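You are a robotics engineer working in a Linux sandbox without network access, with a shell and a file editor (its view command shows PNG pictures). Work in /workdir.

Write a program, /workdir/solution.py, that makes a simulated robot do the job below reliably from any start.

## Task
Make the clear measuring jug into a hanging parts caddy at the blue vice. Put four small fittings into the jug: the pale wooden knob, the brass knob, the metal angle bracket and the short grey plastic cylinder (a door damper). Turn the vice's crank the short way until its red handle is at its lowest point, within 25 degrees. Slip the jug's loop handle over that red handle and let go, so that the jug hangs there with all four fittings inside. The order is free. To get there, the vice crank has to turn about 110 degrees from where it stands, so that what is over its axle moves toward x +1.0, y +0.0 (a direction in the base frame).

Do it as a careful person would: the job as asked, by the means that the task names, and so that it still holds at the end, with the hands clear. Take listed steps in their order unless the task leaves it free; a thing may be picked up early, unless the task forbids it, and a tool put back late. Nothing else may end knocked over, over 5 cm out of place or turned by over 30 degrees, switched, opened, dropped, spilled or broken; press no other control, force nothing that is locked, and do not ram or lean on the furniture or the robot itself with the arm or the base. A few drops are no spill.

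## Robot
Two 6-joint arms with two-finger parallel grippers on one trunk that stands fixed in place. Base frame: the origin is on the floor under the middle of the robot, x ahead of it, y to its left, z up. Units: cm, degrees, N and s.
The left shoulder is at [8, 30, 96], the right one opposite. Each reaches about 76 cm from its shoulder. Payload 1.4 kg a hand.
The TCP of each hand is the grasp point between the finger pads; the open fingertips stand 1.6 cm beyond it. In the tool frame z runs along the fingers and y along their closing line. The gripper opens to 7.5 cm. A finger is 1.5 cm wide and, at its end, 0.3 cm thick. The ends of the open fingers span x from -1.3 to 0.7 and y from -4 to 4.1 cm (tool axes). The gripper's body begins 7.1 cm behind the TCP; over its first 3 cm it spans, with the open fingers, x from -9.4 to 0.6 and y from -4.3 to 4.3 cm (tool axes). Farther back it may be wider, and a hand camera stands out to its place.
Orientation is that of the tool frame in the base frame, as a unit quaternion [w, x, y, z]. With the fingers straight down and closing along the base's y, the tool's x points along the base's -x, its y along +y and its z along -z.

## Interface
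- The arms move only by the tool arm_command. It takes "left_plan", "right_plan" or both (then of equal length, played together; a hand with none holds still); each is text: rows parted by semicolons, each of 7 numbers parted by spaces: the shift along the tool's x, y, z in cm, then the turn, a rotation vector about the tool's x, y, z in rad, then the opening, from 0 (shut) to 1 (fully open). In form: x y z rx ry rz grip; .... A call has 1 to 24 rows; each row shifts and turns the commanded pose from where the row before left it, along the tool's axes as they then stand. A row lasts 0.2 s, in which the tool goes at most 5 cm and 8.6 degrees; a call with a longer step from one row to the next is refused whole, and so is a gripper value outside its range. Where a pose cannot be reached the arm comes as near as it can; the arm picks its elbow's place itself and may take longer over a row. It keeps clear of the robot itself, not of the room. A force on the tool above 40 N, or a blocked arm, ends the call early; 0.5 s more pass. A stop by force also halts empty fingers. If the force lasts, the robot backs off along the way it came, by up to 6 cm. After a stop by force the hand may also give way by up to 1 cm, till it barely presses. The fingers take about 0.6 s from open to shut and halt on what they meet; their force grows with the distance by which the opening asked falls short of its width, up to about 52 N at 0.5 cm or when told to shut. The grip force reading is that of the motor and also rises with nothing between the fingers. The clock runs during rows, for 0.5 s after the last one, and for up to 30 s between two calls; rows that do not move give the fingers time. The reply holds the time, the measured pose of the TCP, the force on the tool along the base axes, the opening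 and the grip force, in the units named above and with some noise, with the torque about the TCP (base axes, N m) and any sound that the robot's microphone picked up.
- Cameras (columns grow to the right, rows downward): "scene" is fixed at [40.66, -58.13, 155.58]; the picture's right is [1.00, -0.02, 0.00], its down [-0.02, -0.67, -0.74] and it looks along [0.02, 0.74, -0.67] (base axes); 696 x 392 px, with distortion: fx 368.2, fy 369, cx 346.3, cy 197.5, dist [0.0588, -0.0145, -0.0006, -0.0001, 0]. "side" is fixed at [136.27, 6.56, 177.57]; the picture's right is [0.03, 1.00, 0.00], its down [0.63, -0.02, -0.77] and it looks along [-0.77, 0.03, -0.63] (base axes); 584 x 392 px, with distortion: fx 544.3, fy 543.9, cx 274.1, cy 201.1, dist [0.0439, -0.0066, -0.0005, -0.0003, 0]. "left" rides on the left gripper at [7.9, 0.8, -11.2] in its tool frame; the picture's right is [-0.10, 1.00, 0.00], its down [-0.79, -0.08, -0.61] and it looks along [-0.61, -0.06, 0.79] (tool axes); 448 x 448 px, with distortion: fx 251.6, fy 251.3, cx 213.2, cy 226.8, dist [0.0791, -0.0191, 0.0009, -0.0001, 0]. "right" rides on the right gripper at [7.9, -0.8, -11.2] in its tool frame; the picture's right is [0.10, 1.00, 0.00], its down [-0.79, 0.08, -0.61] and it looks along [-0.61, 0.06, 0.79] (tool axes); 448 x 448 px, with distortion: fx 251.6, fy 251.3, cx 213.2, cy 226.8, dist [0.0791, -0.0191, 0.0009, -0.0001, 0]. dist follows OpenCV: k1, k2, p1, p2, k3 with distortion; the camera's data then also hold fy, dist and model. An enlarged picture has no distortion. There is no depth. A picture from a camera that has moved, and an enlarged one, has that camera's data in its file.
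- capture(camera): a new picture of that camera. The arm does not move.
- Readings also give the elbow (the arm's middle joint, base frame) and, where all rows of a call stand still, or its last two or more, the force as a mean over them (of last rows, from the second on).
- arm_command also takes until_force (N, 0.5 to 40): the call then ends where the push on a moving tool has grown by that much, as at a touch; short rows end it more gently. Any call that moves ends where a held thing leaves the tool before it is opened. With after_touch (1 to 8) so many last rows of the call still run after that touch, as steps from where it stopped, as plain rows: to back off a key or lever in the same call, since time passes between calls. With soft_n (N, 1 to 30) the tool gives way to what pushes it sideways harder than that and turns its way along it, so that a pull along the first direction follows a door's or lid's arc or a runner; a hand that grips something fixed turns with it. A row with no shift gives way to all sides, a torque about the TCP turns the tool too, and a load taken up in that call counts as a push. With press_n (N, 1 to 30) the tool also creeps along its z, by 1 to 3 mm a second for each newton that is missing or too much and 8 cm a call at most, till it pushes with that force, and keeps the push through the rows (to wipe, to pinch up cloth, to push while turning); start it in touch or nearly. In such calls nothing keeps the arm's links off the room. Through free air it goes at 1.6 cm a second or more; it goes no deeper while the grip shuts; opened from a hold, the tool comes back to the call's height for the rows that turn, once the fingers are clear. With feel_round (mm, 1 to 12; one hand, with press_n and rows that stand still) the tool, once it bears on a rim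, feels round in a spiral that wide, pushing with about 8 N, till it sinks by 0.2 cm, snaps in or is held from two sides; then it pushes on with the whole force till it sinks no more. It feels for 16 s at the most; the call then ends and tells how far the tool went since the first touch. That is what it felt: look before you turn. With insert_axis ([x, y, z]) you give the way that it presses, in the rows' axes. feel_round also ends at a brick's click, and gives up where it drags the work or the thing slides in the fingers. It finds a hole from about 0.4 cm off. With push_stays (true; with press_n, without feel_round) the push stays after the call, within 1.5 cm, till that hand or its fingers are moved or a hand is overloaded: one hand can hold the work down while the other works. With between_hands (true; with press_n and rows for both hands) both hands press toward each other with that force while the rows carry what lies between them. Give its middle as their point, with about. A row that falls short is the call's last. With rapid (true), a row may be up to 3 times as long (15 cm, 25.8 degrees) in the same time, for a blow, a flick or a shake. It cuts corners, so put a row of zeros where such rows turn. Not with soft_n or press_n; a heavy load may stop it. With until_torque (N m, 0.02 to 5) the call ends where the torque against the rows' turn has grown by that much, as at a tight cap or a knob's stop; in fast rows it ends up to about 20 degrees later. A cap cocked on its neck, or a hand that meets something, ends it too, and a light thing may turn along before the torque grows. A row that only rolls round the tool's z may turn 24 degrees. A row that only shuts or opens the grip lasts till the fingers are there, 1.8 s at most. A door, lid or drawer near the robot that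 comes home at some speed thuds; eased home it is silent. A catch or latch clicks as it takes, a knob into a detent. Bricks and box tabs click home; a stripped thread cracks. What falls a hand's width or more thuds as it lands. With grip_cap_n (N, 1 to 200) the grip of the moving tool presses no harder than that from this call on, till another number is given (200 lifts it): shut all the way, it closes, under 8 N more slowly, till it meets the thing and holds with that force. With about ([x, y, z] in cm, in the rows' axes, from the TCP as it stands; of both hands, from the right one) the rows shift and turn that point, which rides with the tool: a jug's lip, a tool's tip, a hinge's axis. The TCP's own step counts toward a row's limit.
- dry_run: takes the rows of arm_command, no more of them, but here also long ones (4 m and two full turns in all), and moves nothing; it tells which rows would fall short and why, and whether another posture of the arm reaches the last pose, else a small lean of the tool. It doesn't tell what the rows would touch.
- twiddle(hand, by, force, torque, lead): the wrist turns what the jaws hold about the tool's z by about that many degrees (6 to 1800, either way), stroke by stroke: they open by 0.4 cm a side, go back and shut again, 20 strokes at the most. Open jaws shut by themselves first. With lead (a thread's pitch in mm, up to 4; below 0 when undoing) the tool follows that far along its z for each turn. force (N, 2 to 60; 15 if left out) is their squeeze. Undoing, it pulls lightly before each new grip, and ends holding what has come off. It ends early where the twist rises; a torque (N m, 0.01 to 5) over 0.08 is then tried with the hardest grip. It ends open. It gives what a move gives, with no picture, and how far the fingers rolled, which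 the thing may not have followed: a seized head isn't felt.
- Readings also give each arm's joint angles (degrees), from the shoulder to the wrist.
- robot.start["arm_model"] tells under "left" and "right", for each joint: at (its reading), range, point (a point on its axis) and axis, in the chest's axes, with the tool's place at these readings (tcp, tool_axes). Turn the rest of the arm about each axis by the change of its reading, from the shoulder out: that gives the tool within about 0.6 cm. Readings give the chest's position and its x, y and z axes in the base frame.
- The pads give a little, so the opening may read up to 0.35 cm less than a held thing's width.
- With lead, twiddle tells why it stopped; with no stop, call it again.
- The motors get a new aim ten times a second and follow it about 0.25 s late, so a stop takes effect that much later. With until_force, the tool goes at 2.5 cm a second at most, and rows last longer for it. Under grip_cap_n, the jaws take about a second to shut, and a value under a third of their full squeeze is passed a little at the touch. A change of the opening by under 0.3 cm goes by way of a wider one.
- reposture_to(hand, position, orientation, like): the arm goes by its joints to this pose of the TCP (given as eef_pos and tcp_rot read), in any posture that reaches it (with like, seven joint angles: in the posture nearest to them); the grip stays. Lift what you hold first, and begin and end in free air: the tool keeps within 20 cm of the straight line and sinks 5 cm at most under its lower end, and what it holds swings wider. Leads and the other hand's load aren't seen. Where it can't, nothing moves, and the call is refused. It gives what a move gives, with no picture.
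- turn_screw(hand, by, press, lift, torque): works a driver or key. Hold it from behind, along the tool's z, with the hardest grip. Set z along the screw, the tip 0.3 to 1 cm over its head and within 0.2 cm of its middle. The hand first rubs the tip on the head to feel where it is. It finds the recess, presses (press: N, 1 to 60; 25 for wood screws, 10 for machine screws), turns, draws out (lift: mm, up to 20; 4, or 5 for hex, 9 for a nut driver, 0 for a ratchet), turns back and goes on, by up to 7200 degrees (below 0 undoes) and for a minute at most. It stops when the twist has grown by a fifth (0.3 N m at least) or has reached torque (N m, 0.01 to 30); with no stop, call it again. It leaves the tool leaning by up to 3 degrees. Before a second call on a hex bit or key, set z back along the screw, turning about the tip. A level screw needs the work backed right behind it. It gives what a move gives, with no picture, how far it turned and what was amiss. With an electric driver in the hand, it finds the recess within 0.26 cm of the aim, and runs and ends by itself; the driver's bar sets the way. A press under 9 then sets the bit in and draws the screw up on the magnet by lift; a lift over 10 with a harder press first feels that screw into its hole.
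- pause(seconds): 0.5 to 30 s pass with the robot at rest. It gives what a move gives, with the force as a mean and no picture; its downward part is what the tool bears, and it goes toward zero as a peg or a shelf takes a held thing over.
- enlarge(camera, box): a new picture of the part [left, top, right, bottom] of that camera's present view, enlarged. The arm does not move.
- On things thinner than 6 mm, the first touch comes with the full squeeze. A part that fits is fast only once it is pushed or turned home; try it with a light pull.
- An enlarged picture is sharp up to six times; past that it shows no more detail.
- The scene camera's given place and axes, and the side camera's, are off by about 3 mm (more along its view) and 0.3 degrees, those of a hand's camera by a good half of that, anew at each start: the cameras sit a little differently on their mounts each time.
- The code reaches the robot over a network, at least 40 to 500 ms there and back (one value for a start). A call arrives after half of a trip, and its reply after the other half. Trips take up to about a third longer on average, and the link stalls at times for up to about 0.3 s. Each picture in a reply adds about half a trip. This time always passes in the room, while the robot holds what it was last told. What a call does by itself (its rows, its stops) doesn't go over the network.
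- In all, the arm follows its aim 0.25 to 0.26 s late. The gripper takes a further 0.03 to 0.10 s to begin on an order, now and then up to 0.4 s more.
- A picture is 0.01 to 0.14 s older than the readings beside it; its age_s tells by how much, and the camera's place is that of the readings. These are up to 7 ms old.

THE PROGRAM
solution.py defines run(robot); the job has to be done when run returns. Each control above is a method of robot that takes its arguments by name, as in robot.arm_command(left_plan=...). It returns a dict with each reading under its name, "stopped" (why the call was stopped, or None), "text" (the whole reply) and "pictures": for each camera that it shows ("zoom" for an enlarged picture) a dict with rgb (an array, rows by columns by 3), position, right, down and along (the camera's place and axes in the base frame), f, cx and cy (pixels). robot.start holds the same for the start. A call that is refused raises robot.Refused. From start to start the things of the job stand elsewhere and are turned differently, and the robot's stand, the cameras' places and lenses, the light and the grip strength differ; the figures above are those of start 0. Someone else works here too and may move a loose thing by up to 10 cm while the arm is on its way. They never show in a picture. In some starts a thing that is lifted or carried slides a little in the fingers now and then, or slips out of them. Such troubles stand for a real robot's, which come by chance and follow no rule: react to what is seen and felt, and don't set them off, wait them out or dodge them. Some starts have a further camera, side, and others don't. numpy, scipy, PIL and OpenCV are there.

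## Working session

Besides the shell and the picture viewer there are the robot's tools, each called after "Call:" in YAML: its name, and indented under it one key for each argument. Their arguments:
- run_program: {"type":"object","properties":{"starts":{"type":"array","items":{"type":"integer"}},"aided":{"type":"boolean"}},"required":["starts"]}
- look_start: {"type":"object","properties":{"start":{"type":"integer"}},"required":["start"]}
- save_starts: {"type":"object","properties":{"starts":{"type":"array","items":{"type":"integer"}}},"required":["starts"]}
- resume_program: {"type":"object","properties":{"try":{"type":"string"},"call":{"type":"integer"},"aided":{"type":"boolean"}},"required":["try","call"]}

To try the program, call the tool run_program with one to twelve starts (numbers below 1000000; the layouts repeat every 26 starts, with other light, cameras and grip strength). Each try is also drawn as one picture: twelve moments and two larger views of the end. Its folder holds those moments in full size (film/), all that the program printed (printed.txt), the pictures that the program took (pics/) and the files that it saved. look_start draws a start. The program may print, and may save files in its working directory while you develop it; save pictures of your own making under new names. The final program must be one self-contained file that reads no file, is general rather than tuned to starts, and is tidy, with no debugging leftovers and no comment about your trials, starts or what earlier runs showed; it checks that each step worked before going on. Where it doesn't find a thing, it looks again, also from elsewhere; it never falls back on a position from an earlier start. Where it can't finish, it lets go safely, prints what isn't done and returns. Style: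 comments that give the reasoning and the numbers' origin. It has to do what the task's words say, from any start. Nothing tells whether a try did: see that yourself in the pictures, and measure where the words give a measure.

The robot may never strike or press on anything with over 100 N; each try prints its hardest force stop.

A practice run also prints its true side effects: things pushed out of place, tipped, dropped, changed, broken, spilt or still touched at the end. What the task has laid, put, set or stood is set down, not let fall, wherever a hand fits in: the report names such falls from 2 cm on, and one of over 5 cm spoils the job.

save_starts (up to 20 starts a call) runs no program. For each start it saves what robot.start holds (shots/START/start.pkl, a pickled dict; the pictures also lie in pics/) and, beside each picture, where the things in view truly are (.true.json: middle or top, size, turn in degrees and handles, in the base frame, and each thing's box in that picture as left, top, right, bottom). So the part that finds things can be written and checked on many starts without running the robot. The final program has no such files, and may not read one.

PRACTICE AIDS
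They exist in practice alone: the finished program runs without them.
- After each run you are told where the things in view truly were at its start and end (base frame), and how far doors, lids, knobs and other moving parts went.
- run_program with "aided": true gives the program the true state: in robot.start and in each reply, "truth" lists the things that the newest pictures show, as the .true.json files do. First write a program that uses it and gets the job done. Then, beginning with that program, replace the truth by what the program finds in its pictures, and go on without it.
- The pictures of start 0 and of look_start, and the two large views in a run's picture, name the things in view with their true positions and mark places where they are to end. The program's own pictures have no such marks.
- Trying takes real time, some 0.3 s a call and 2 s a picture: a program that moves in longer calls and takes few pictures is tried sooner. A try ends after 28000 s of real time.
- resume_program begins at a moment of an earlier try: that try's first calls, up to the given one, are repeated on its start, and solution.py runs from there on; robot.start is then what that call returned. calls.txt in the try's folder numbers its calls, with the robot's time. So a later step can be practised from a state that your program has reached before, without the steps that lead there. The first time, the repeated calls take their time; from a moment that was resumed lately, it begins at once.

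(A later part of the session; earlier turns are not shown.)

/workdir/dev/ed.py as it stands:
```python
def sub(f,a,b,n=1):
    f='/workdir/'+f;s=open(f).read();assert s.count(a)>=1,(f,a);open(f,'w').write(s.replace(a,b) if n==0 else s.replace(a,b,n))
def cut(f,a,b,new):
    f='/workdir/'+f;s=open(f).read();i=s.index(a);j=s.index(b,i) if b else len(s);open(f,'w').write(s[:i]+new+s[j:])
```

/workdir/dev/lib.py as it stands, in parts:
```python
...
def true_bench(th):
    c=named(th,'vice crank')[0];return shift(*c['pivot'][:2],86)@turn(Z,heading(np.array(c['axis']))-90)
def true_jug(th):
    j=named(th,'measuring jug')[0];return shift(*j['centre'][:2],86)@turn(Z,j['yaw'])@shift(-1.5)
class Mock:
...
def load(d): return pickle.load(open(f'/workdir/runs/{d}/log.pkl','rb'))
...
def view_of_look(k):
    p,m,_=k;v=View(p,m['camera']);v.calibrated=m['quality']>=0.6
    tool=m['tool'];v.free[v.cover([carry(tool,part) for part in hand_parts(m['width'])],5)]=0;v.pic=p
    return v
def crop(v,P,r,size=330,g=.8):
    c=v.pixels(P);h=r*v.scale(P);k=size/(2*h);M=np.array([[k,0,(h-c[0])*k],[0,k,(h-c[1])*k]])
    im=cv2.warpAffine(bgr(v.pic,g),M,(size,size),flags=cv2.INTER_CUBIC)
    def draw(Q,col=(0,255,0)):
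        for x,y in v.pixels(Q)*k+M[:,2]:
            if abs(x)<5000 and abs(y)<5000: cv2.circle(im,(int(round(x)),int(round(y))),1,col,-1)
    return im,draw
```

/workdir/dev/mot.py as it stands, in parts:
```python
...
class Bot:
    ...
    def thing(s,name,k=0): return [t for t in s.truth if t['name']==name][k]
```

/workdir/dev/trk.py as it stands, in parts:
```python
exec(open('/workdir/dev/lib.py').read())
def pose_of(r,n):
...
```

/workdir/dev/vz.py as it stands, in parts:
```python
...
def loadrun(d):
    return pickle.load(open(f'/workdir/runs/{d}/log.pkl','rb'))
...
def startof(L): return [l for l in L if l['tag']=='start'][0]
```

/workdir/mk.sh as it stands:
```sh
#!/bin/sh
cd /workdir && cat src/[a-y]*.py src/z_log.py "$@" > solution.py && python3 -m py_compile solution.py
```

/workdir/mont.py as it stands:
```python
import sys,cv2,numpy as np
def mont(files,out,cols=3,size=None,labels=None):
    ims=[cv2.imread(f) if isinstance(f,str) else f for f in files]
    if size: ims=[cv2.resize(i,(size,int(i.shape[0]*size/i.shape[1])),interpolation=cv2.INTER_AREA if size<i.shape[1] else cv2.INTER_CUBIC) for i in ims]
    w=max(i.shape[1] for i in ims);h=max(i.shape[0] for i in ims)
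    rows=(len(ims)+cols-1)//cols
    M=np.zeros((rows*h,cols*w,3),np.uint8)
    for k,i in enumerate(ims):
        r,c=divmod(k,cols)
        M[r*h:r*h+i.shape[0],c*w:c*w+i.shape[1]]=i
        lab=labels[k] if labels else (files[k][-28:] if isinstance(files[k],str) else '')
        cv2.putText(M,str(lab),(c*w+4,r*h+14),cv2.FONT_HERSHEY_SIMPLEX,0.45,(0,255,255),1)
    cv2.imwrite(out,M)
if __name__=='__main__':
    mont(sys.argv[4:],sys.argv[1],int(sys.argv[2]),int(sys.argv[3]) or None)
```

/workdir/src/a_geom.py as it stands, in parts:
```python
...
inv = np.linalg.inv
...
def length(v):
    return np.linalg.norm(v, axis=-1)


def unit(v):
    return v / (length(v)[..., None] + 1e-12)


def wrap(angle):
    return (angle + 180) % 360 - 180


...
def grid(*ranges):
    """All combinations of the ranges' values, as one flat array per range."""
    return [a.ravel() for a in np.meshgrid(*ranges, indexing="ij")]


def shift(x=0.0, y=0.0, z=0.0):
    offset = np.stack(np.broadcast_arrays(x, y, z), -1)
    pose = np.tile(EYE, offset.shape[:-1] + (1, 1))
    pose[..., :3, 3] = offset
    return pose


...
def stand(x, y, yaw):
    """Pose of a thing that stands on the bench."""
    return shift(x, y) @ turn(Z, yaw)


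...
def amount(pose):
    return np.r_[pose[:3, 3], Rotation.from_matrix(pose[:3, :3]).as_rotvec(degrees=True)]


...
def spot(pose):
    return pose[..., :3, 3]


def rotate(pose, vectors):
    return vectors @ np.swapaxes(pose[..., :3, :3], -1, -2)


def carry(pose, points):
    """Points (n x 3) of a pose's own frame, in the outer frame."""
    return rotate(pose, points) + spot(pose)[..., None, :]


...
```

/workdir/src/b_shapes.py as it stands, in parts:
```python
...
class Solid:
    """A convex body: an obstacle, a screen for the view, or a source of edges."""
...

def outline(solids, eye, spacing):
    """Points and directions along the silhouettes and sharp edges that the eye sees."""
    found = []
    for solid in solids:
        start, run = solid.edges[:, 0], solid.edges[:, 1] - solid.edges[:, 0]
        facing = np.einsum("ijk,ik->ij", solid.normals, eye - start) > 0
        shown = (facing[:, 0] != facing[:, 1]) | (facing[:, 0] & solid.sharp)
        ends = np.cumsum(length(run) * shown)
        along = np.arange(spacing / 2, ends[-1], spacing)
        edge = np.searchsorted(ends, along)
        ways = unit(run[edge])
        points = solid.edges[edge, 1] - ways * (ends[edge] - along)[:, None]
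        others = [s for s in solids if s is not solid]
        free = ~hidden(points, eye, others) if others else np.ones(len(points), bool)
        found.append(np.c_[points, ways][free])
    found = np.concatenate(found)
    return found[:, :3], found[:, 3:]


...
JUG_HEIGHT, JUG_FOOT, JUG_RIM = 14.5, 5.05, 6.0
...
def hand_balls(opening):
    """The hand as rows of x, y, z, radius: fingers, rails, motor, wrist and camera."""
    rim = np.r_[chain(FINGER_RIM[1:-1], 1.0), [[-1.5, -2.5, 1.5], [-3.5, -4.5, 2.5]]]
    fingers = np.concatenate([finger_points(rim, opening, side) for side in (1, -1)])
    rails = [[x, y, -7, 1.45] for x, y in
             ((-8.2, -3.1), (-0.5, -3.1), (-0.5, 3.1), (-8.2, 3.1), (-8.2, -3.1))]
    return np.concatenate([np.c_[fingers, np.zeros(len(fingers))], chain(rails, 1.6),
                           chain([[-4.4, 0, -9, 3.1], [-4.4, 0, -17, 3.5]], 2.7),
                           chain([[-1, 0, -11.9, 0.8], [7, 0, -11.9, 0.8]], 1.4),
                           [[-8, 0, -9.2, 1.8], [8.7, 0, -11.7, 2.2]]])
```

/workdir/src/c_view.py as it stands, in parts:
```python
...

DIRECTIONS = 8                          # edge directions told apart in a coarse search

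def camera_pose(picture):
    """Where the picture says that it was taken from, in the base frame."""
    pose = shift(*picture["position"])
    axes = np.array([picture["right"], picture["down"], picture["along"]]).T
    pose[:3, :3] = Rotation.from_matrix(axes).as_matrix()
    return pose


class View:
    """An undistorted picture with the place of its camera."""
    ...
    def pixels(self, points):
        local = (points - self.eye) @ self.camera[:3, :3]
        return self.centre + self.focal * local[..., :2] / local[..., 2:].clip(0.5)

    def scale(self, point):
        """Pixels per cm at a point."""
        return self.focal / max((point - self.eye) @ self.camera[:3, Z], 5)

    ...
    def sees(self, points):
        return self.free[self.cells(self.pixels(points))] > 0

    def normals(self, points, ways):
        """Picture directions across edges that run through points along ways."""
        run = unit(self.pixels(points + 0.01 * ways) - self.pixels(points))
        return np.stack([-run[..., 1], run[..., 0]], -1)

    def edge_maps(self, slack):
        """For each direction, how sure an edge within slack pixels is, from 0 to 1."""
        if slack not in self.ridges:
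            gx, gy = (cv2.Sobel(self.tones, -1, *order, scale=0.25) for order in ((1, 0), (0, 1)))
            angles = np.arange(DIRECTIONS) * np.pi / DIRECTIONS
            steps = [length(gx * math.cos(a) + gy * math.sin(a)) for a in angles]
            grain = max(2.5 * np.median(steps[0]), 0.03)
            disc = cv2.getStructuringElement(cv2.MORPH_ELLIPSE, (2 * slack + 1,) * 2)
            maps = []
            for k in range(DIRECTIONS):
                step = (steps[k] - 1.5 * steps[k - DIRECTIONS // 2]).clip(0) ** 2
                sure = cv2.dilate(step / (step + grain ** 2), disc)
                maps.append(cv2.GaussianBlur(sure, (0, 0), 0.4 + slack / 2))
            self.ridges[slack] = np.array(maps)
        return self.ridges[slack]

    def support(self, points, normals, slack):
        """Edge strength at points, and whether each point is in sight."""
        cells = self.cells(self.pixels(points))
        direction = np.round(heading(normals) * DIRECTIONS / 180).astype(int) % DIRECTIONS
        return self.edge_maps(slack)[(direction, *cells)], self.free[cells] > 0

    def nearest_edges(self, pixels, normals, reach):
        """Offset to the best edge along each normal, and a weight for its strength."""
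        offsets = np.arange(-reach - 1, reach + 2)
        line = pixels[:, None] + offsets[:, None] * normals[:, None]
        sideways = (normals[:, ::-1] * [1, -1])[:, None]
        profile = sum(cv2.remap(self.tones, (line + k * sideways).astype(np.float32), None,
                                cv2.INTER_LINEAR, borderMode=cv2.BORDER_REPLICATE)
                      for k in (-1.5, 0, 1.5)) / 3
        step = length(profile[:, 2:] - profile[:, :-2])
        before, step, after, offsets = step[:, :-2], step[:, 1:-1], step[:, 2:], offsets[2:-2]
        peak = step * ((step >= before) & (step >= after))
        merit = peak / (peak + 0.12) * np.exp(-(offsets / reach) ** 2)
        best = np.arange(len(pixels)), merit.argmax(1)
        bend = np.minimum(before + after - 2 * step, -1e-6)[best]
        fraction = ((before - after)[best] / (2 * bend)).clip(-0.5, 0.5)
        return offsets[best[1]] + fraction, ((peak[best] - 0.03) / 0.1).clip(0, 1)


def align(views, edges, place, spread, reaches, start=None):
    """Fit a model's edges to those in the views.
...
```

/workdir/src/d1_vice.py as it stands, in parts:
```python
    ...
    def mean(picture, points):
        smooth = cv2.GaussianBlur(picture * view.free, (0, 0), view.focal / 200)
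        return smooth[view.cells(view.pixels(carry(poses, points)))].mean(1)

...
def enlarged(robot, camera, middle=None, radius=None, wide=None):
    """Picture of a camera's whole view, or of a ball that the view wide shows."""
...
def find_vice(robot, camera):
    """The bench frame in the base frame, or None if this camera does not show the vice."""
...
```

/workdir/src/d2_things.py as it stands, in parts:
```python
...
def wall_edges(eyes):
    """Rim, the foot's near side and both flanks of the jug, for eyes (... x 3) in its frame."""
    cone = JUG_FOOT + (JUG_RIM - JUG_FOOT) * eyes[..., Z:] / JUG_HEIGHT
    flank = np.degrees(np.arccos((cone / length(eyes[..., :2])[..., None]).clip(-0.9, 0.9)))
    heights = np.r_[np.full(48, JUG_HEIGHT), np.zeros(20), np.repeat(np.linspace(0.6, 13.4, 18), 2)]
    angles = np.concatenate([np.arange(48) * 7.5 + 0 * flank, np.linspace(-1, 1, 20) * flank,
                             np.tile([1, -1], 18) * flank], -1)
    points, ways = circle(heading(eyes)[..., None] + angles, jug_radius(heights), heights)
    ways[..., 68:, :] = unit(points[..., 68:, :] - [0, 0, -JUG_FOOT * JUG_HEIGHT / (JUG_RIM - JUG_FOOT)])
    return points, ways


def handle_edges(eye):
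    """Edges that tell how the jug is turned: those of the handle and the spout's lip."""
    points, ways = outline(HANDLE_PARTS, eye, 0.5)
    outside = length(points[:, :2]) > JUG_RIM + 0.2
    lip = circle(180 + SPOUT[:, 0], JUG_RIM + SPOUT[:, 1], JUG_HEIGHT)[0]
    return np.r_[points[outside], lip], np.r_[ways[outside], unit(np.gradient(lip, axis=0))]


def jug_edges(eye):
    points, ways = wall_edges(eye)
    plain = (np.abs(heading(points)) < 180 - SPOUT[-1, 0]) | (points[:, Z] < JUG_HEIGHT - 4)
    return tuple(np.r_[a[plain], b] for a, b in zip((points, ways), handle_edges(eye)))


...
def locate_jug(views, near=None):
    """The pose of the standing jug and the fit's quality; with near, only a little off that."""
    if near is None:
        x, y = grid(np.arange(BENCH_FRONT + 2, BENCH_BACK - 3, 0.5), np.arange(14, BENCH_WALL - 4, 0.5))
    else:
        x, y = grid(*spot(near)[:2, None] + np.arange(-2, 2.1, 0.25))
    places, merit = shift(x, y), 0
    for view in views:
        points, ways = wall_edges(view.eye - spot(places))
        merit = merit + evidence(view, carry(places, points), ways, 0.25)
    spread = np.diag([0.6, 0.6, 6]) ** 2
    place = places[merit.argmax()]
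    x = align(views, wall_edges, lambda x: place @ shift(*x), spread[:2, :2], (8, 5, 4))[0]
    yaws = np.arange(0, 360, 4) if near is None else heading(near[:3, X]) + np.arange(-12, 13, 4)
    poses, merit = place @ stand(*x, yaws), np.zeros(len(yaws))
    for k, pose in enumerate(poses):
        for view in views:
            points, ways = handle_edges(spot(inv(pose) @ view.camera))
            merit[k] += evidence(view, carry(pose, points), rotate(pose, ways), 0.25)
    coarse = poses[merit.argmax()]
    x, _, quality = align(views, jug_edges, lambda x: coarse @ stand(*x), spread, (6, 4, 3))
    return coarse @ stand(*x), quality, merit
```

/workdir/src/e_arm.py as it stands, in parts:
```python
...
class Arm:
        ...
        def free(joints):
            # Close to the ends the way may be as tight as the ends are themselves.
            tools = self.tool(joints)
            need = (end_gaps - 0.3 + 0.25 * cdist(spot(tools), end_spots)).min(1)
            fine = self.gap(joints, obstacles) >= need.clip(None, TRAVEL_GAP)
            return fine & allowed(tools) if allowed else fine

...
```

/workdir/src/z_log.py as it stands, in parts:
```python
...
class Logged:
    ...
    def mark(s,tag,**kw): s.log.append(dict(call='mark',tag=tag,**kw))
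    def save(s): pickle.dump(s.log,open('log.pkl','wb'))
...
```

```bash
cd /workdir; python3 - <<'E'
exec(open('/workdir/dev/ed.py').read())
sub('src/c_view.py','DIRECTIONS = 8 ','DIRECTIONS = 16')
cut('src/c_view.py','    def edge_maps(self','    def support(','''    def contrast(self, step):
        return length(step)

    def edge_maps(self, slack):
        """For each direction, how sure an edge within slack pixels is, from 0 to 1."""
        if slack not in self.ridges:
            gx, gy = (np.atleast_3d(cv2.Sobel(self.tones, -1, *order, scale=0.25))
                      for order in ((1, 0), (0, 1)))
            grain = max(2.5 * np.median(length(gx)), self.FAINTEST)
            disc = cv2.getStructuringElement(cv2.MORPH_ELLIPSE, (2 * slack + 1,) * 2)
            maps = []
            for angle in np.arange(DIRECTIONS) * 2 * np.pi / DIRECTIONS:
                c, s = math.cos(angle), math.sin(angle)
                step = (self.contrast(gx * c + gy * s) - 1.5 * length(gy * c - gx * s)).clip(0) ** 2
                sure = cv2.dilate(step / (step + grain ** 2), disc)
                maps.append(cv2.GaussianBlur(sure, (0, 0), 0.4 + slack / 2))
            self.ridges[slack] = np.array(maps)
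        return self.ridges[slack]

''')
sub('src/c_view.py','DIRECTIONS / 180','DIRECTIONS / 360')
sub('src/c_view.py','''        step = length(profile[:, 2:] - profile[:, :-2])''','''        step = self.contrast(np.atleast_3d(profile[:, 2:] - profile[:, :-2])) / self.FAINTEST''')
sub('src/c_view.py','peak / (peak + 0.12)','peak / (peak + 4)')
sub('src/c_view.py','((peak[best] - 0.03) / 0.1).clip(0, 1)','''((peak[best] - 1) / 3).clip(0, 1)


class HazeView(View):
    """A view in which only the edges of clear plastic count.

    Each layer of it lightens the darkest colour of what lies behind, so an
    edge has to rise toward the thing. That tells faint edges from wood grain.
    """

    FAINTEST = 0.015

    def __init__(self, view):
        vars(self).update(vars(view), tones=np.log(view.rgb.min(-1) + 10), ridges={})

    def contrast(self, step):
        return step[..., 0].clip(0)''')
sub('src/c_view.py','''camera."""

    def __init__(self, picture''','''camera."""

    FAINTEST = 0.03                     # a smaller step in tone may be grain

    def __init__(self, picture''')
sub('src/b_shapes.py','''        others = [s for s in solids if s is not solid]
''','''        ways = clockwise(points, ways, eye, solid.points.mean(0) - points)
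        others = [s for s in solids if s is not solid]
''')
sub('src/b_shapes.py','''def outline(solids''','''def clockwise(points, ways, eye, inward):
    """Edge directions turned so that the eye sees the body on their right."""
    return ways * np.sign((np.cross(points - eye, ways) * inward).sum(-1))[..., None]


def outline(solids''')
sub('src/d2_things.py','''(JUG_RIM - JUG_FOOT)])
    return points, ways''','''(JUG_RIM - JUG_FOOT)])
    inward = np.where(heights[:, None] == JUG_HEIGHT, [0, 0, -1], [0, 0, 2] - points * [1, 1, 0])
    return points, clockwise(points, ways, eyes[..., None, :], inward)''')
sub('src/d2_things.py','''    return np.r_[points[outside], lip], np.r_[ways[outside], unit(np.gradient(lip, axis=0))]''','''    along = clockwise(lip, unit(np.gradient(lip, axis=0)), eye, [0.4, 0, -1])
    return np.r_[points[outside], lip], np.r_[ways[outside], along]''')
sub('src/d2_things.py','''    if near is None:
        x, y = grid(np.a''','''    views = [HazeView(view) for view in views]
    if near is None:
        x, y = grid(np.a''')
E
cat >> dev/lib.py <<'E'
def tours():
    out=[]
    for o in pickle.load(open('/workdir/dev/tours.pkl','rb')) if False else TOURS(): out.append(o)
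    return out
def TOURS():
    sys.path.insert(0,'/workdir/dev');out=[]
    for o in pickle.load(open('/workdir/dev/tours.pkl','rb')):
        v=View(o['p'],o['camera']);v.pic=o['p'];v.d=o['d'];v.things=o['things']
        pic=Mock(0).start['pictures'];
        v.free[(v.rgb.max(-1)<0)]=0
        out.append(v)
    return out
E
cat > /tmp/conv.py <<'E'
import sys;sys.path.insert(0,'/workdir/dev')
from geo import *
VP,views,hv=pickle.load(open('/workdir/dev/vp2.pkl','rb'))
ST={d:startof(loadrun(d)) for d in set(v['d'] for v in hv)}
out=[]
for v in hv:
    if v['qual']>.7: out.append(dict(d=v['d'],p=v['p'],camera=v['C'],tool=v['C']@inv(v['T']),things=ST[v['d']]['things']))
pickle.dump(out,open('/workdir/dev/tours.pkl','wb'))
E
(cd dev; python3 /tmp/conv.py)
python3 - <<'E'
exec(open('/workdir/dev/ed.py').read())
cut('dev/lib.py','def tours():',None,'''def tours():
    out=[]
    for o in pickle.load(open('/workdir/dev/tours.pkl','rb')):
        v=view_of_look((o['p'],dict(camera=o['camera'],quality=1,tool=o['tool'],width=7.5),None));v.d=o['d'];v.things=o['things'];out.append(v)
    return out
''')
E
cat > /tmp/a.py <<'E'
exec(open('/workdir/dev/lib.py').read())
V=[]
for d in('009_start0','009_start6'):
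    L=load(d);n=0
    for i,l in enumerate(L):
        if l['call']=='mark' and l['tag']=='locate_jug':
            v=view_of_look((L[i-2]['r']['pictures']['zoom'],L[i-1],None));V.append((d,v,l['true'],l['near']))
for v in tours():
    J=inv(true_bench(v.things))@true_jug(v.things)
    V.append((v.d,v,J,None))
ims=[]
for k,(d,v,J,near) in enumerate(V):
    sh=v.sees(carry(J,jug_edges(spot(inv(J)@v.camera))[0])).mean()
    if sh<.3: continue
    t=time.time();P,q,m=locate_jug([v],near);yaws=np.arange(len(m))*4;sec=m[np.abs(wrap(yaws-yaws[m.argmax()]))>20].max() if near is None else 0
    print(k,d,near is None,'shown %.2f'%sh,amount(inv(J)@P)[[0,1,5]],'q %.2f'%q,'handle %.1f / %.1f'%(m.max(),sec),'%.1fs'%(time.time()-t))
E
python3 /tmp/a.py
```

```text
0 009_start0 True shown 1.00 [ 0.33  0.12 74.71] q 0.59 handle 1.0 / 0.5 0.9s
1 009_start0 False shown 0.82 [ 0.32 -0.02 -1.9 ] q 0.61 handle 6.0 / 0.0 0.1s
2 009_start0 False shown 0.88 [ 0.14  0.02 -0.91] q 0.63 handle 33.1 / 0.0 0.1s
3 009_start0 False shown 0.78 [ 0.15  0.07 -1.59] q 0.61 handle 19.1 / 0.0 0.2s
4 009_start0 True shown 1.00 [ 0.38  0.07 -1.94] q 0.67 handle 9.8 / 0.4 0.6s
5 009_start0 False shown 0.75 [-0.04 -0.   -0.57] q 0.62 handle 32.0 / 0.0 0.1s
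6 009_start0 False shown 0.70 [  0.17  -0.01 -12.47] q 0.39 handle -7.3 / 0.0 0.2s
7 009_start6 True shown 1.00 [0.01 0.23 0.48] q 0.74 handle 18.7 / 1.7 0.6s
8 009_start6 False shown 0.37 [-1.13  1.52 -3.65] q 0.26 handle 5.2 / 0.0 0.1s
9 009_start6 False shown 0.37 [-0.51  0.67  0.89] q 0.42 handle 8.3 / 0.0 0.1s
10 009_start6 False shown 0.56 [-0.31  0.36 -0.14] q 0.64 handle 5.1 / 0.0 0.2s
11 009_start6 False shown 0.58 [-0.26  0.08 -0.61] q 0.66 handle 11.1 / 0.0 0.1s
12 009_start6 False shown 0.67 [-0.08  0.33  1.38] q 0.67 handle 17.1 / 0.0 0.1s
14 006_start10 True shown 0.34 [   0.2    -0.05 -130.1 ] q 0.63 handle 0.5 / 0.0 0.5s
17 006_start10 True shown 0.73 [ 0.29 -0.1  -4.06] q 0.86 handle 15.0 / 6.1 0.6s
18 006_start10 True shown 0.57 [0.32 0.02 1.03] q 0.75 handle 29.0 / 4.2 0.5s
19 006_start10 True shown 0.67 [ 0.39 -0.04 -0.16] q 0.81 handle 30.4 / 4.7 0.5s
20 006_start10 True shown 0.62 [ 0.27 -0.01  1.02] q 0.78 handle 28.3 / 14.4 0.4s
21 006_start10 True shown 0.51 [ 0.33 -0.06  1.27] q 0.86 handle 29.3 / 12.7 0.4s
25 006_start10 True shown 0.50 [ 0.37 -0.13 -1.34] q 0.76 handle 10.4 / 3.0 0.5s
26 006_start10 True shown 0.34 [31.28  3.15 21.45] q 0.28 handle 3.2 / -1.7 0.5s
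28 006_start16 True shown 0.40 [ 0.12 -0.07 13.88] q 0.88 handle 1.8 / 1.4 0.4s
32 006_start16 True shown 0.46 [  0.1   -0.06 -84.61] q 0.63 handle -2.1 / -5.0 0.5s
34 006_start16 True shown 0.54 [ 0.24  0.02 -0.22] q 0.78 handle 26.2 / 3.2 0.4s
36 006_start16 True shown 0.75 [ 0.21  0.02 -0.83] q 0.80 handle 25.5 / 5.9 0.5s
38 006_start16 True shown 0.37 [  0.1   -0.16 -83.02] q 0.58 handle -0.6 / -3.1 0.5s
40 006_start16 True shown 0.63 [ 0.17 -0.13 -0.36] q 0.71 handle 21.9 / 5.4 0.6s
46 006_start4 True shown 0.40 [ 0.25 -0.01 -1.33] q 0.65 handle 8.4 / 1.5 0.5s
50 006_start4 True shown 0.51 [ -0.05  -0.14 171.11] q 0.83 handle 2.9 / 1.8 0.6s
51 006_start4 True shown 0.49 [ 0.09  0.04 -1.93] q 0.72 handle 2.8 / 2.3 0.5s
56 006_start7 True shown 0.64 [0.24 0.24 0.21] q 0.72 handle 19.4 / 4.3 0.5s
60 006_start7 True shown 0.47 [0.14 0.21 3.06] q 0.55 handle 1.7 / 0.9 0.6s
66 006_start7 True shown 0.85 [0.27 0.15 0.14] q 0.74 handle 21.7 / 2.6 0.6s
```

```bash
cd /workdir; cat > dev/x2.py <<'E'
def run(robot):
    robot=Logged(robot)
    t=time.time();bench=find_vice(robot,'scene');print('vice',time.time()-t,amount(inv(true_bench(robot))@bench));robot.mark('bench',bench=bench,true=true_bench(robot))
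    J=true_jug(robot)
    for cam in ('scene','side'):
        if cam in robot.start['pictures']:
            p=robot.start['pictures'][cam];w=View(p,inv(true_bench(robot))@camera_pose(p))
            t=time.time();robot.mark('jug',true=J,camera=w.camera);enlarged(robot,cam,spot(J@shift(1.5,0,7.3)),11,w);print(cam,time.time()-t)
    for n in (1,3,24):
        t=time.time();robot.arm_command(left_plan=';'.join(['0 0 0 0 0 0 1']*n));print(n,time.time()-t)
    t=time.time();robot.capture(camera='left');print('capture',time.time()-t)
    t=time.time();robot.enlarge(camera='left',box=[0,0,448,448]);print('enlarge',time.time()-t)
    robot.save()
E
./mk.sh dev/x2.py
```

```text
(no output)
```

Call:
run_program:
  starts: [1,2,3,5,8,11,13,17]
  aided: true

```text
start 1: the program ran to its end; ended at 13 s after 9 calls; force stops 0; side effects: none; picture: runs/010_start1/film.png
truly, at the start (base frame, cm): door knob middle [50.5, 6.3, 87.3], turned -99.0 degrees; measuring jug middle [59.7, 48.4, 93.2], turned 75.0 degrees; angle bracket middle [49.8, 15.4, 88.0], turned 122.0 degrees; door damper middle [48.9, 19.9, 86.7], turned -180.0 degrees; door knob middle [61.4, 27.0, 87.3], turned -66.0 degrees; vice crank middle [62.4, -5.1, 91.7], turned to 70.0 degrees (shut -900.0, open 1350.0); vice jaw middle [61.0, 3.9, 95.4], slid to 0.16 (shut -2.0, open 3.0)
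truly, at the end (base frame, cm): door knob middle [50.5, 6.3, 87.3], turned -99.0 degrees; measuring jug middle [59.7, 48.4, 93.2], turned 75.0 degrees; angle bracket middle [49.8, 15.4, 88.0], turned 122.0 degrees; door damper middle [48.9, 19.9, 86.7], turned -180.0 degrees; door knob middle [61.4, 27.0, 87.3], turned -66.0 degrees; vice crank middle [62.4, -5.1, 91.7], turned to 70.0 degrees (shut -900.0, open 1350.0); vice jaw middle [61.0, 3.9, 95.4], slid to 0.16 (shut -2.0, open 3.0)
truly, parts that move: vice crank turns from -900 (shut) to 1350 (open) degrees: 70 at the start, 70 to 70 on the way, 70 at the end; vice jaw slides from -20 (shut) to 30 (open) mm: 1.6 at the start, 1.6 to 1.6 on the way, 1.6 at the end
vice 6.6212968826293945 [-0.08  0.35  0.19  0.    0.    0.14]
scene 3.201864719390869
side 2.402099609375
1 2.151293992996216
3 1.9881117343902588
24 8.17362642288208
capture 2.6389822959899902
enlarge 2.11625599861145

start 2: the program ran to its end; ended at 9 s after 9 calls; force stops 0; side effects: none; picture: runs/010_start2/film.png
truly, at the start (base frame, cm): door knob middle [47.8, 7.0, 87.3], turned 4.0 degrees; measuring jug middle [60.1, 40.2, 93.2], turned 26.0 degrees; angle bracket middle [47.9, 14.6, 88.0], turned -43.0 degrees; door damper middle [48.3, 24.7, 86.7], turned -118.0 degrees; door knob middle [56.1, 25.8, 87.3], turned 170.0 degrees; vice crank middle [62.4, -5.1, 91.7], turned to 70.0 degrees (shut -900.0, open 1350.0); vice jaw middle [61.0, 3.9, 95.4], slid to 0.16 (shut -2.0, open 3.0)
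truly, at the end (base frame, cm): door knob middle [47.8, 7.0, 87.3], turned 4.0 degrees; measuring jug middle [60.1, 40.2, 93.2], turned 26.0 degrees; angle bracket middle [47.9, 14.6, 88.0], turned -43.0 degrees; door damper middle [48.3, 24.7, 86.7], turned -118.0 degrees; door knob middle [56.1, 25.8, 87.3], turned 170.0 degrees; vice crank middle [62.4, -5.1, 91.7], turned to 70.0 degrees (shut -900.0, open 1350.0); vice jaw middle [61.0, 3.9, 95.4], slid to 0.16 (shut -2.0, open 3.0)
truly, parts that move: vice crank turns from -900 (shut) to 1350 (open) degrees: 70 at the start, 70 to 70 on the way, 70 at the end; vice jaw slides from -20 (shut) to 30 (open) mm: 1.6 at the start, 1.6 to 1.6 on the way, 1.6 at the end
vice 5.41647481918335 [-0.24 -0.16 -0.14  0.    0.    0.19]
scene 2.37679386138916
side 1.7767024040222168
1 1.34555983543396
3 1.6186106204986572
24 7.219250440597534
capture 2.0732438564300537
enlarge 1.228454351425171

start 3: the program ran to its end; ended at 13 s after 9 calls; force stops 0; side effects: none; picture: runs/010_start3/film.png
truly, at the start (base frame, cm): door knob middle [46.0, 3.5, 87.3], turned 73.0 degrees; measuring jug middle [57.3, 27.8, 93.2], turned -115.0 degrees; angle bracket middle [42.9, 9.6, 88.0], turned -29.0 degrees; door damper middle [43.9, 15.3, 86.7], turned -180.0 degrees; door knob middle [43.5, 20.1, 87.3], turned 90.0 degrees; vice crank middle [57.4, -10.1, 91.7], turned to 70.0 degrees (shut -900.0, open 1350.0); vice jaw middle [56.0, -1.1, 95.4], slid to 0.16 (shut -2.0, open 3.0)
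truly, at the end (base frame, cm): door knob middle [46.0, 3.5, 87.3], turned 73.0 degrees; measuring jug middle [57.3, 27.8, 93.2], turned -115.0 degrees; angle bracket middle [42.9, 9.6, 88.0], turned -29.0 degrees; door damper middle [43.9, 15.3, 86.7], turned -180.0 degrees; door knob middle [43.5, 20.1, 87.3], turned 90.0 degrees; vice crank middle [57.4, -10.1, 91.7], turned to 70.0 degrees (shut -900.0, open 1350.0); vice jaw middle [56.0, -1.1, 95.4], slid to 0.16 (shut -2.0, open 3.0)
truly, parts that move: vice crank turns from -900 (shut) to 1350 (open) degrees: 70 at the start, 70 to 70 on the way, 70 at the end; vice jaw slides from -20 (shut) to 30 (open) mm: 1.6 at the start, 1.6 to 1.6 on the way, 1.6 at the end
vice 7.236406326293945 [ 0.48  0.06 -0.05  0.    0.   -0.06]
scene 4.658990859985352
side 3.012941360473633
1 2.6512041091918945
3 3.1872804164886475
24 9.446285963058472
capture 5.387048244476318
enlarge 2.4853968620300293

start 5: the program ran to its end; ended at 11 s after 9 calls; force stops 0; side effects: none; picture: runs/010_start5/film.png
truly, at the start (base frame, cm): door knob middle [49.6, 6.0, 87.3], turned 90.0 degrees; measuring jug middle [65.3, 33.5, 93.2], turned 15.0 degrees; angle bracket middle [51.3, 12.1, 88.0], turned 73.0 degrees; door damper middle [50.0, 16.7, 86.7], turned -180.0 degrees; door knob middle [49.6, 21.5, 87.3], turned 90.0 degrees; vice crank middle [62.4, -5.1, 91.7], turned to 70.0 degrees (shut -900.0, open 1350.0); vice jaw middle [61.0, 3.9, 95.4], slid to 0.16 (shut -2.0, open 3.0); bar handle middle [70.3, 22.0, 69.5], turned 33.0 degrees
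truly, at the end (base frame, cm): door knob middle [49.6, 6.0, 87.3], turned 90.0 degrees; measuring jug middle [65.3, 33.5, 93.2], turned 15.0 degrees; angle bracket middle [51.3, 12.1, 88.0], turned 73.0 degrees; door damper middle [50.0, 16.7, 86.7], turned -180.0 degrees; door knob middle [49.6, 21.5, 87.3], turned 90.0 degrees; vice crank middle [62.4, -5.1, 91.7], turned to 70.0 degrees (shut -900.0, open 1350.0); vice jaw middle [61.0, 3.9, 95.4], slid to 0.16 (shut -2.0, open 3.0); bar handle middle [70.3, 22.0, 69.5], turned 33.0 degrees
truly, parts that move: vice crank turns from -900 (shut) to 1350 (open) degrees: 70 at the start, 70 to 70 on the way, 70 at the end; vice jaw slides from -20 (shut) to 30 (open) mm: 1.6 at the start, 1.6 to 1.6 on the way, 1.6 at the end
vice 6.4343485832214355 [-0.11  0.33  0.1   0.    0.    0.22]
scene 3.911733627319336
side 4.346343994140625
1 2.010014533996582
3 2.0716381072998047
24 8.687636137008667
capture 2.7123923301696777
enlarge 1.963404655456543

start 8: the program ran to its end; ended at 10 s after 9 calls; force stops 0; side effects: none; picture: runs/010_start8/film.png
truly, at the start (base frame, cm): door knob middle [48.1, -14.3, 87.3], turned -165.0 degrees; measuring jug middle [56.0, 25.9, 93.2], turned -71.0 degrees; angle bracket middle [48.0, -3.5, 88.0], turned -74.0 degrees; door damper middle [48.9, 1.0, 86.7], turned -180.0 degrees; door knob middle [48.5, 5.8, 87.3], turned 90.0 degrees; vice crank middle [62.4, -25.1, 91.7], turned to 70.0 degrees (shut -900.0, open 1350.0); vice jaw middle [61.0, -16.1, 95.4], slid to 0.16 (shut -2.0, open 3.0)
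truly, at the end (base frame, cm): door knob middle [48.1, -14.3, 87.3], turned -165.0 degrees; measuring jug middle [56.0, 25.9, 93.2], turned -71.0 degrees; angle bracket middle [48.0, -3.5, 88.0], turned -74.0 degrees; door damper middle [48.9, 1.0, 86.7], turned -180.0 degrees; door knob middle [48.5, 5.8, 87.3], turned 90.0 degrees; vice crank middle [62.4, -25.1, 91.7], turned to 70.0 degrees (shut -900.0, open 1350.0); vice jaw middle [61.0, -16.1, 95.4], slid to 0.16 (shut -2.0, open 3.0)
truly, parts that move: vice crank turns from -900 (shut) to 1350 (open) degrees: 70 at the start, 70 to 70 on the way, 70 at the end; vice jaw slides from -20 (shut) to 30 (open) mm: 1.6 at the start, 1.6 to 1.6 on the way, 1.6 at the end
vice 5.50183367729187 [-0.08  0.26  0.23  0.    0.    0.1 ]
scene 2.17671275138855
side 1.5400819778442383
1 1.6131808757781982
3 2.0942893028259277
24 7.2367262840271
capture 3.289104461669922
enlarge 1.4634647369384766

start 11: the program ran to its end; ended at 11 s after 9 calls; force stops 0; side effects: none; picture: runs/010_start11/film.png
truly, at the start (base frame, cm): door knob middle [51.1, -4.5, 87.3], turned 167.0 degrees; measuring jug middle [59.5, 28.2, 93.2], turned 162.0 degrees; angle bracket middle [49.0, 5.5, 88.0], turned 90.0 degrees; door damper middle [54.8, 15.7, 86.7], turned -174.0 degrees; door knob middle [48.1, 10.5, 87.3], turned -178.0 degrees; vice crank middle [62.4, -15.1, 91.7], turned to 70.0 degrees (shut -900.0, open 1350.0); vice jaw middle [61.0, -6.1, 95.4], slid to 0.16 (shut -2.0, open 3.0); bar handle middle [70.3, 12.0, 69.5], turned 33.0 degrees
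truly, at the end (base frame, cm): door knob middle [51.1, -4.5, 87.3], turned 167.0 degrees; measuring jug middle [59.5, 28.2, 93.2], turned 162.0 degrees; angle bracket middle [49.0, 5.5, 88.0], turned 90.0 degrees; door damper middle [54.8, 15.7, 86.7], turned -174.0 degrees; door knob middle [48.1, 10.5, 87.3], turned -178.0 degrees; vice crank middle [62.4, -15.1, 91.7], turned to 70.0 degrees (shut -900.0, open 1350.0); vice jaw middle [61.0, -6.1, 95.4], slid to 0.16 (shut -2.0, open 3.0); bar handle middle [70.3, 12.0, 69.5], turned 33.0 degrees
truly, parts that move: vice crank turns from -900 (shut) to 1350 (open) degrees: 70 at the start, 70 to 70 on the way, 70 at the end; vice jaw slides from -20 (shut) to 30 (open) mm: 1.6 at the start, 1.6 to 1.6 on the way, 1.6 at the end
vice 7.0379626750946045 [-0.41  0.2   0.35  0.    0.    0.29]
scene 3.799011468887329
side 5.187293291091919
1 1.7552134990692139
3 2.297764301300049
24 8.699832677841187
capture 3.3295352458953857
enlarge 2.0258562564849854

start 13: the program ran to its end; ended at 9 s after 9 calls; force stops 0; side effects: none; picture: runs/010_start13/film.png
truly, at the start (base frame, cm): door knob middle [36.2, 45.9, 87.3], turned 17.0 degrees; measuring jug middle [36.9, 80.2, 93.2], turned 107.0 degrees; angle bracket middle [34.8, 57.1, 88.0], turned 169.0 degrees; door damper middle [43.3, 65.9, 86.7], turned -166.0 degrees; door knob middle [33.5, 66.5, 87.3], turned 90.0 degrees; vice crank middle [47.4, 34.9, 91.7], turned to 70.0 degrees (shut -900.0, open 1350.0); vice jaw middle [46.0, 43.9, 95.4], slid to 0.16 (shut -2.0, open 3.0)
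truly, at the end (base frame, cm): door knob middle [36.2, 45.9, 87.3], turned 17.0 degrees; measuring jug middle [36.9, 80.2, 93.2], turned 107.0 degrees; angle bracket middle [34.8, 57.1, 88.0], turned 169.0 degrees; door damper middle [43.3, 65.9, 86.7], turned -166.0 degrees; door knob middle [33.5, 66.5, 87.3], turned 90.0 degrees; vice crank middle [47.4, 34.9, 91.7], turned to 70.0 degrees (shut -900.0, open 1350.0); vice jaw middle [46.0, 43.9, 95.4], slid to 0.16 (shut -2.0, open 3.0)
truly, parts that move: vice crank turns from -900 (shut) to 1350 (open) degrees: 70 at the start, 70 to 70 on the way, 70 at the end; vice jaw slides from -20 (shut) to 30 (open) mm: 1.6 at the start, 1.6 to 1.6 on the way, 1.6 at the end
vice 6.673867464065552 [-0.4   0.47  0.15  0.    0.   -0.17]
scene 3.8768184185028076
side 2.4980287551879883
1 1.485358476638794
3 2.4367825984954834
24 7.8491456508636475
capture 2.53373384475708
enlarge 1.5336742401123047

start 17: the program ran to its end; ended at 11 s after 9 calls; force stops 0; side effects: none; picture: runs/010_start17/film.png
truly, at the start (base frame, cm): door knob middle [50.2, 8.6, 87.3], turned 112.0 degrees; measuring jug middle [66.7, 36.9, 93.2], turned -3.0 degrees; angle bracket middle [49.0, 14.0, 88.0], turned 90.0 degrees; door damper middle [48.9, 19.2, 86.7], turned -180.0 degrees; door knob middle [48.5, 24.0, 87.3], turned 90.0 degrees; vice crank middle [62.4, -5.1, 91.7], turned to 70.0 degrees (shut -900.0, open 1350.0); vice jaw middle [61.0, 3.9, 95.4], slid to 0.16 (shut -2.0, open 3.0)
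truly, at the end (base frame, cm): door knob middle [50.2, 8.6, 87.3], turned 112.0 degrees; measuring jug middle [66.7, 36.9, 93.2], turned -3.0 degrees; angle bracket middle [49.0, 14.0, 88.0], turned 90.0 degrees; door damper middle [48.9, 19.2, 86.7], turned -180.0 degrees; door knob middle [48.5, 24.0, 87.3], turned 90.0 degrees; vice crank middle [62.4, -5.1, 91.7], turned to 70.0 degrees (shut -900.0, open 1350.0); vice jaw middle [61.0, 3.9, 95.4], slid to 0.16 (shut -2.0, open 3.0)
truly, parts that move: vice crank turns from -900 (shut) to 1350 (open) degrees: 70 at the start, 70 to 70 on the way, 70 at the end; vice jaw slides from -20 (shut) to 30 (open) mm: 1.6 at the start, 1.6 to 1.6 on the way, 1.6 at the end
vice 6.22016716003418 [ 0.28 -0.19  0.02  0.    0.   -0.02]
scene 3.0258336067199707
side 1.8326940536499023
1 1.4525229930877686
3 2.177154064178467
24 7.448694705963135
capture 2.6156044006347656
enlarge 1.5666968822479248
```

```bash
cd /workdir; cat > /tmp/a.py <<'E'
exec(open('/workdir/dev/lib.py').read())
ims=[]
for d in sorted(glob.glob('runs/010*')):
    L=load(d[5:])
    for i,l in enumerate(L):
        if l['call']=='mark' and l['tag']=='jug':
            p=L[i+1]['r']['pictures']['zoom'];v=View(p,l['camera']);v.pic=p;J=l['true']
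            P,q,m=locate_jug([v]);yaws=np.arange(len(m))*4;sec=m[np.abs(wrap(yaws-yaws[m.argmax()]))>20].max()
            print(d,amount(inv(J)@P)[[0,1,5]],'q %.2f'%q,'handle %.1f / %.1f'%(m.max(),sec),'%.0f px/cm'%v.scale(spot(J)))
            im,dr=crop(v,spot(J@shift(1.5,0,7.3)),11,335);ims.append(im)
mont(ims,'v/a.png',4)
E
python3 /tmp/a.py
```

```text
runs/010_start1 [0.08 0.48 0.23] q 0.54 handle 37.2 / 4.5 17 px/cm
runs/010_start1 [0.04 0.24 0.59] q 0.56 handle 32.4 / 10.9 17 px/cm
runs/010_start11 [0.83 0.18 1.  ] q 0.64 handle 20.0 / 10.3 17 px/cm
runs/010_start11 [0.2  0.35 1.09] q 0.60 handle 34.0 / 9.0 17 px/cm
runs/010_start13 [0.33 0.22 0.34] q 0.64 handle 32.0 / 6.8 16 px/cm
runs/010_start13 [ 0.16 -0.22  0.21] q 0.60 handle 27.5 / 9.0 17 px/cm
runs/010_start17 [ 0.15 -0.35  2.  ] q 0.62 handle 32.2 / 4.1 17 px/cm
runs/010_start17 [-0.16  0.33 -0.45] q 0.65 handle 36.9 / 12.0 17 px/cm
runs/010_start2 [-0.45 -0.24 -0.75] q 0.45 handle 28.5 / 22.1 17 px/cm
runs/010_start2 [-0.12  0.18  1.25] q 0.59 handle 24.5 / 9.4 16 px/cm
runs/010_start3 [0.09 0.43 0.52] q 0.61 handle 25.9 / 13.4 17 px/cm
runs/010_start3 [-0.28 -0.35 -1.25] q 0.65 handle 23.6 / 12.9 17 px/cm
runs/010_start5 [-0.04  0.31  0.53] q 0.58 handle 38.8 / 9.9 17 px/cm
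runs/010_start5 [-0.02 -0.48  0.87] q 0.68 handle 28.9 / 8.7 17 px/cm
runs/010_start8 [-0.22 -0.28 -0.71] q 0.53 handle 30.5 / 13.0 17 px/cm
runs/010_start8 [-0.08  0.09 -0.89] q 0.59 handle 16.7 / 13.7 17 px/cm
```

View /workdir/v/a.png

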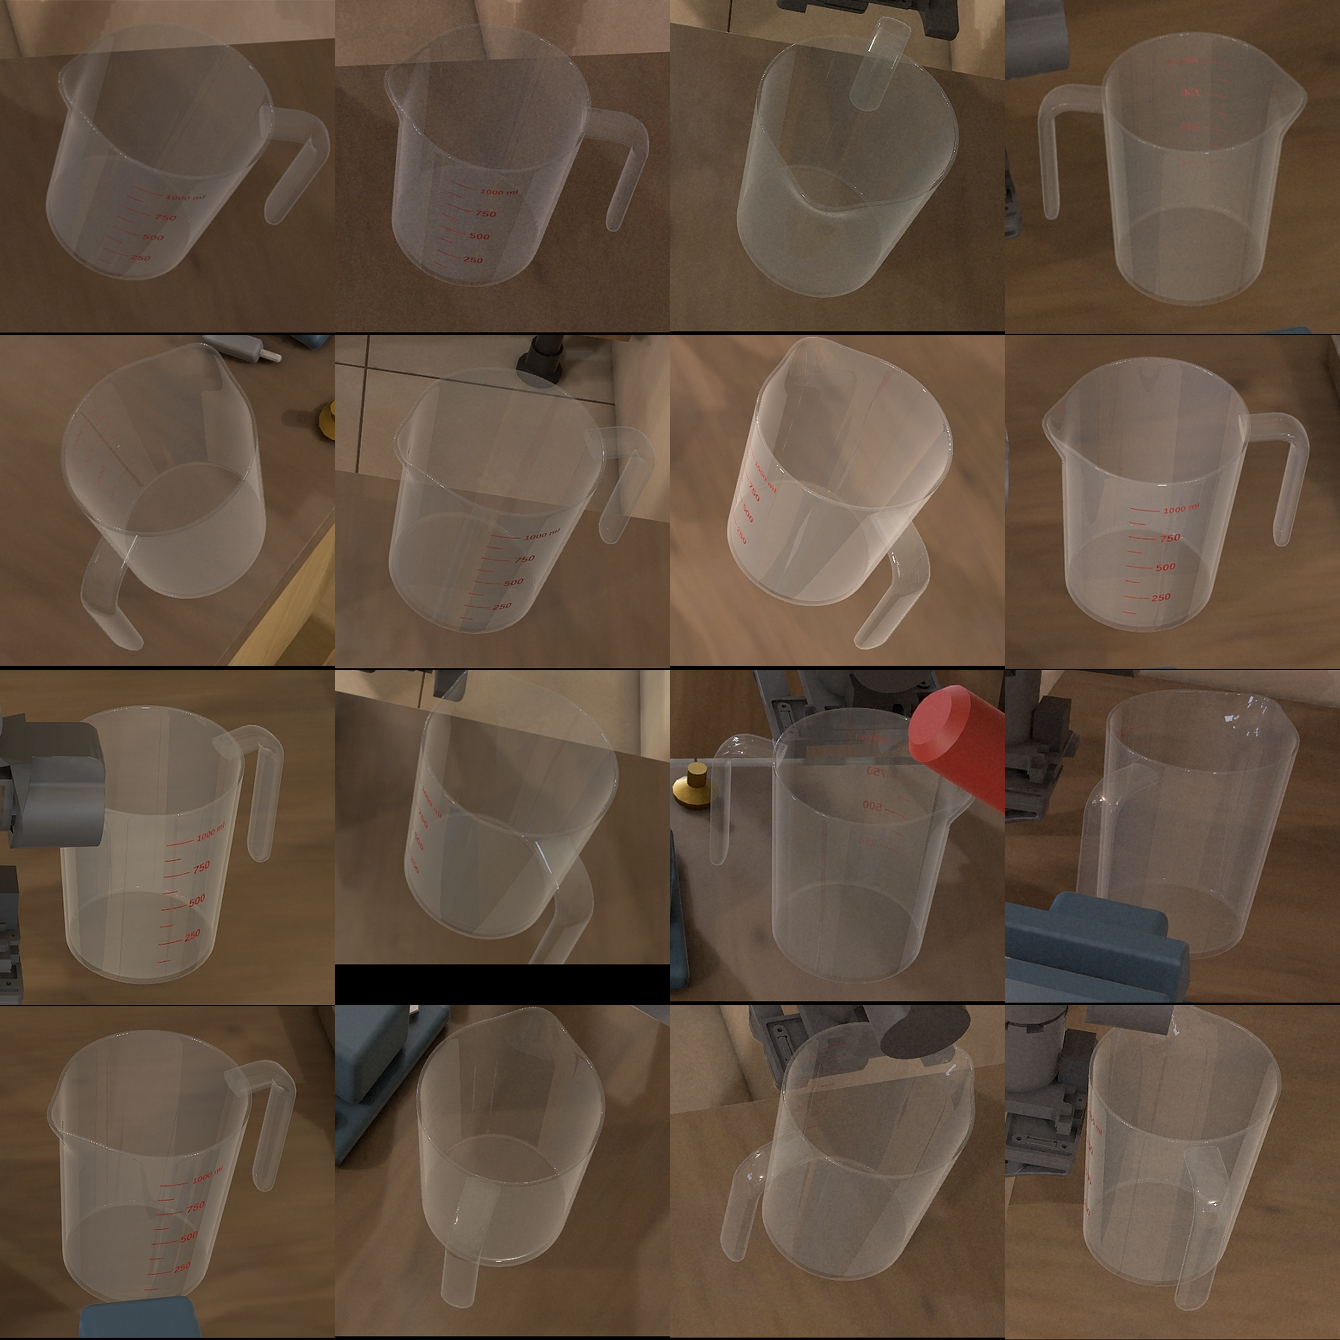

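```bash
cd /workdir; cat > dev/jugfit.py <<'E'
exec(open('/workdir/dev/lib.py').read())
from scipy.optimize import minimize
V=[]
for d in sorted(glob.glob('runs/010*')):
    L=load(d[5:])
    for i,l in enumerate(L):
        if l['call']=='mark' and l['tag']=='jug':
            p=L[i+1]['r']['pictures']['zoom'];v=View(p,l['camera']);v.pic=p
            V.append([HazeView(v),locate_jug([v],l['true'])[0]])
par=dict(rf=5.05,rr=6.0,H=14.5,z0=13.35,x1=8.2,z1=13.35,x2=9.45,z2=12.1,x3=9.45,z3=4.1,a0=.6,b0=1.,a2=.6,b2=1.,a3=.6,b3=1.,sb=1.25,sw=15.,sz=0.)
prior=dict(sw=4)
def setp(p):
    global JUG_FOOT,JUG_RIM,JUG_HEIGHT,HANDLE_PARTS,SPOUT,SZ
    g=type('o',(),p);JUG_FOOT,JUG_RIM,JUG_HEIGHT=g.rf,g.rr,g.H
    N=[([5.7,0,g.z0],g.a0,g.b0),([g.x1,0,g.z1],g.a0,g.b0),([g.x2,0,g.z2],g.a2,g.b2),([g.x3,0,g.z3],g.a3,g.b3)]
    B=[np.array(c)+np.r_[BLOB*a+[0,b-a,0],BLOB*a-[0,b-a,0]] for c,a,b in N]
    HANDLE_PARTS=[Solid(np.r_[a,b]) for a,b in zip(B,B[1:])]
    SPOUT=np.array([[a,g.sb*math.exp(-(a/g.sw)**2)] for a in range(-28,29,4)])
def score(p,sub=None):
    setp(p);tot=0
    for v,P in V:
        pts,w=jug_edges(spot(inv(P)@v.camera)) if sub is None else sub(spot(inv(P)@v.camera))
        pts,w=carry(P,pts),rotate(P,w);ok=v.sees(pts);px,n=v.pixels(pts[ok]),v.normals(pts[ok],w[ok])
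        r=lambda q:cv2.remap(v.tones,q[None].astype(np.float32),None,cv2.INTER_LINEAR)[0]
        s=(r(px+1.3*n)-r(px-1.3*n)).clip(0);tot+=(s/(s+.05)).mean()
    return tot/len(V)
for it in range(4):
    setp(par)
    for e in V:
        v,P=e;x,_,q=align([v],jug_edges,lambda x:P@stand(*x[:3])@shift(z=x[3]),np.diag([.5,.5,2,.3])**2,(5,4,3));e[1]=P@stand(*x[:3])@shift(z=x[3])
    for k in par:
        if k in('sz',): continue
        st=(1.5 if k=='sw' else .07)*(1 if it<2 else .6);sub=wall_edges if k in('rf','rr','H') else handle_edges
        c=par[k]+st*np.arange(-3,4);s=np.array([score({**par,k:a},sub) for a in c]);s=np.convolve(np.r_[s[0],s,s[-1]],[1,2,1],'valid');par[k]=c[s.argmax()]
    print({k:round(float(a),2) for k,a in par.items()},score(par),flush=True)
setp(par);ims=[]
for v,P in V:
    im,dr=crop(v,spot(P@shift(1.5,0,7.3)),10,440);dr(carry(P,jug_edges(spot(inv(P)@v.camera))[0]));ims.append(im)
mont([ims[i] for i in (0,2,3,4,7,10,12,13,14)],'v/a.png',3)
E
python3 dev/jugfit.py
```

```text
{'rf': 5.05, 'rr': 5.93, 'H': 14.57, 'z0': 13.28, 'x1': 8.41, 'z1': 13.35, 'x2': 9.52, 'z2': 12.03, 'x3': 9.38, 'z3': 3.96, 'a0': 0.74, 'b0': 1.0, 'a2': 0.6, 'b2': 1.07, 'a3': 0.6, 'b3': 1.0, 'sb': 1.25, 'sw': 16.5, 'sz': 0.0} 0.6804295
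{'rf': 5.05, 'rr': 5.93, 'H': 14.57, 'z0': 13.35, 'x1': 8.41, 'z1': 13.35, 'x2': 9.59, 'z2': 11.96, 'x3': 9.31, 'z3': 3.75, 'a0': 0.74, 'b0': 1.07, 'a2': 0.53, 'b2': 1.14, 'a3': 0.6, 'b3': 1.0, 'sb': 1.25, 'sw': 16.5, 'sz': 0.0} 0.7211551
{'rf': 5.05, 'rr': 5.93, 'H': 14.61, 'z0': 13.48, 'x1': 8.41, 'z1': 13.35, 'x2': 9.59, 'z2': 12.0, 'x3': 9.31, 'z3': 3.62, 'a0': 0.7, 'b0': 1.07, 'a2': 0.53, 'b2': 1.18, 'a3': 0.56, 'b3': 1.04, 'sb': 1.21, 'sw': 17.4, 'sz': 0.0} 0.73499006
{'rf': 5.05, 'rr': 5.93, 'H': 14.61, 'z0': 13.39, 'x1': 8.45, 'z1': 13.35, 'x2': 9.59, 'z2': 12.04, 'x3': 9.31, 'z3': 3.62, 'a0': 0.66, 'b0': 1.07, 'a2': 0.53, 'b2': 1.18, 'a3': 0.52, 'b3': 1.08, 'sb': 1.21, 'sw': 17.4, 'sz': 0.0} 0.7411156
```

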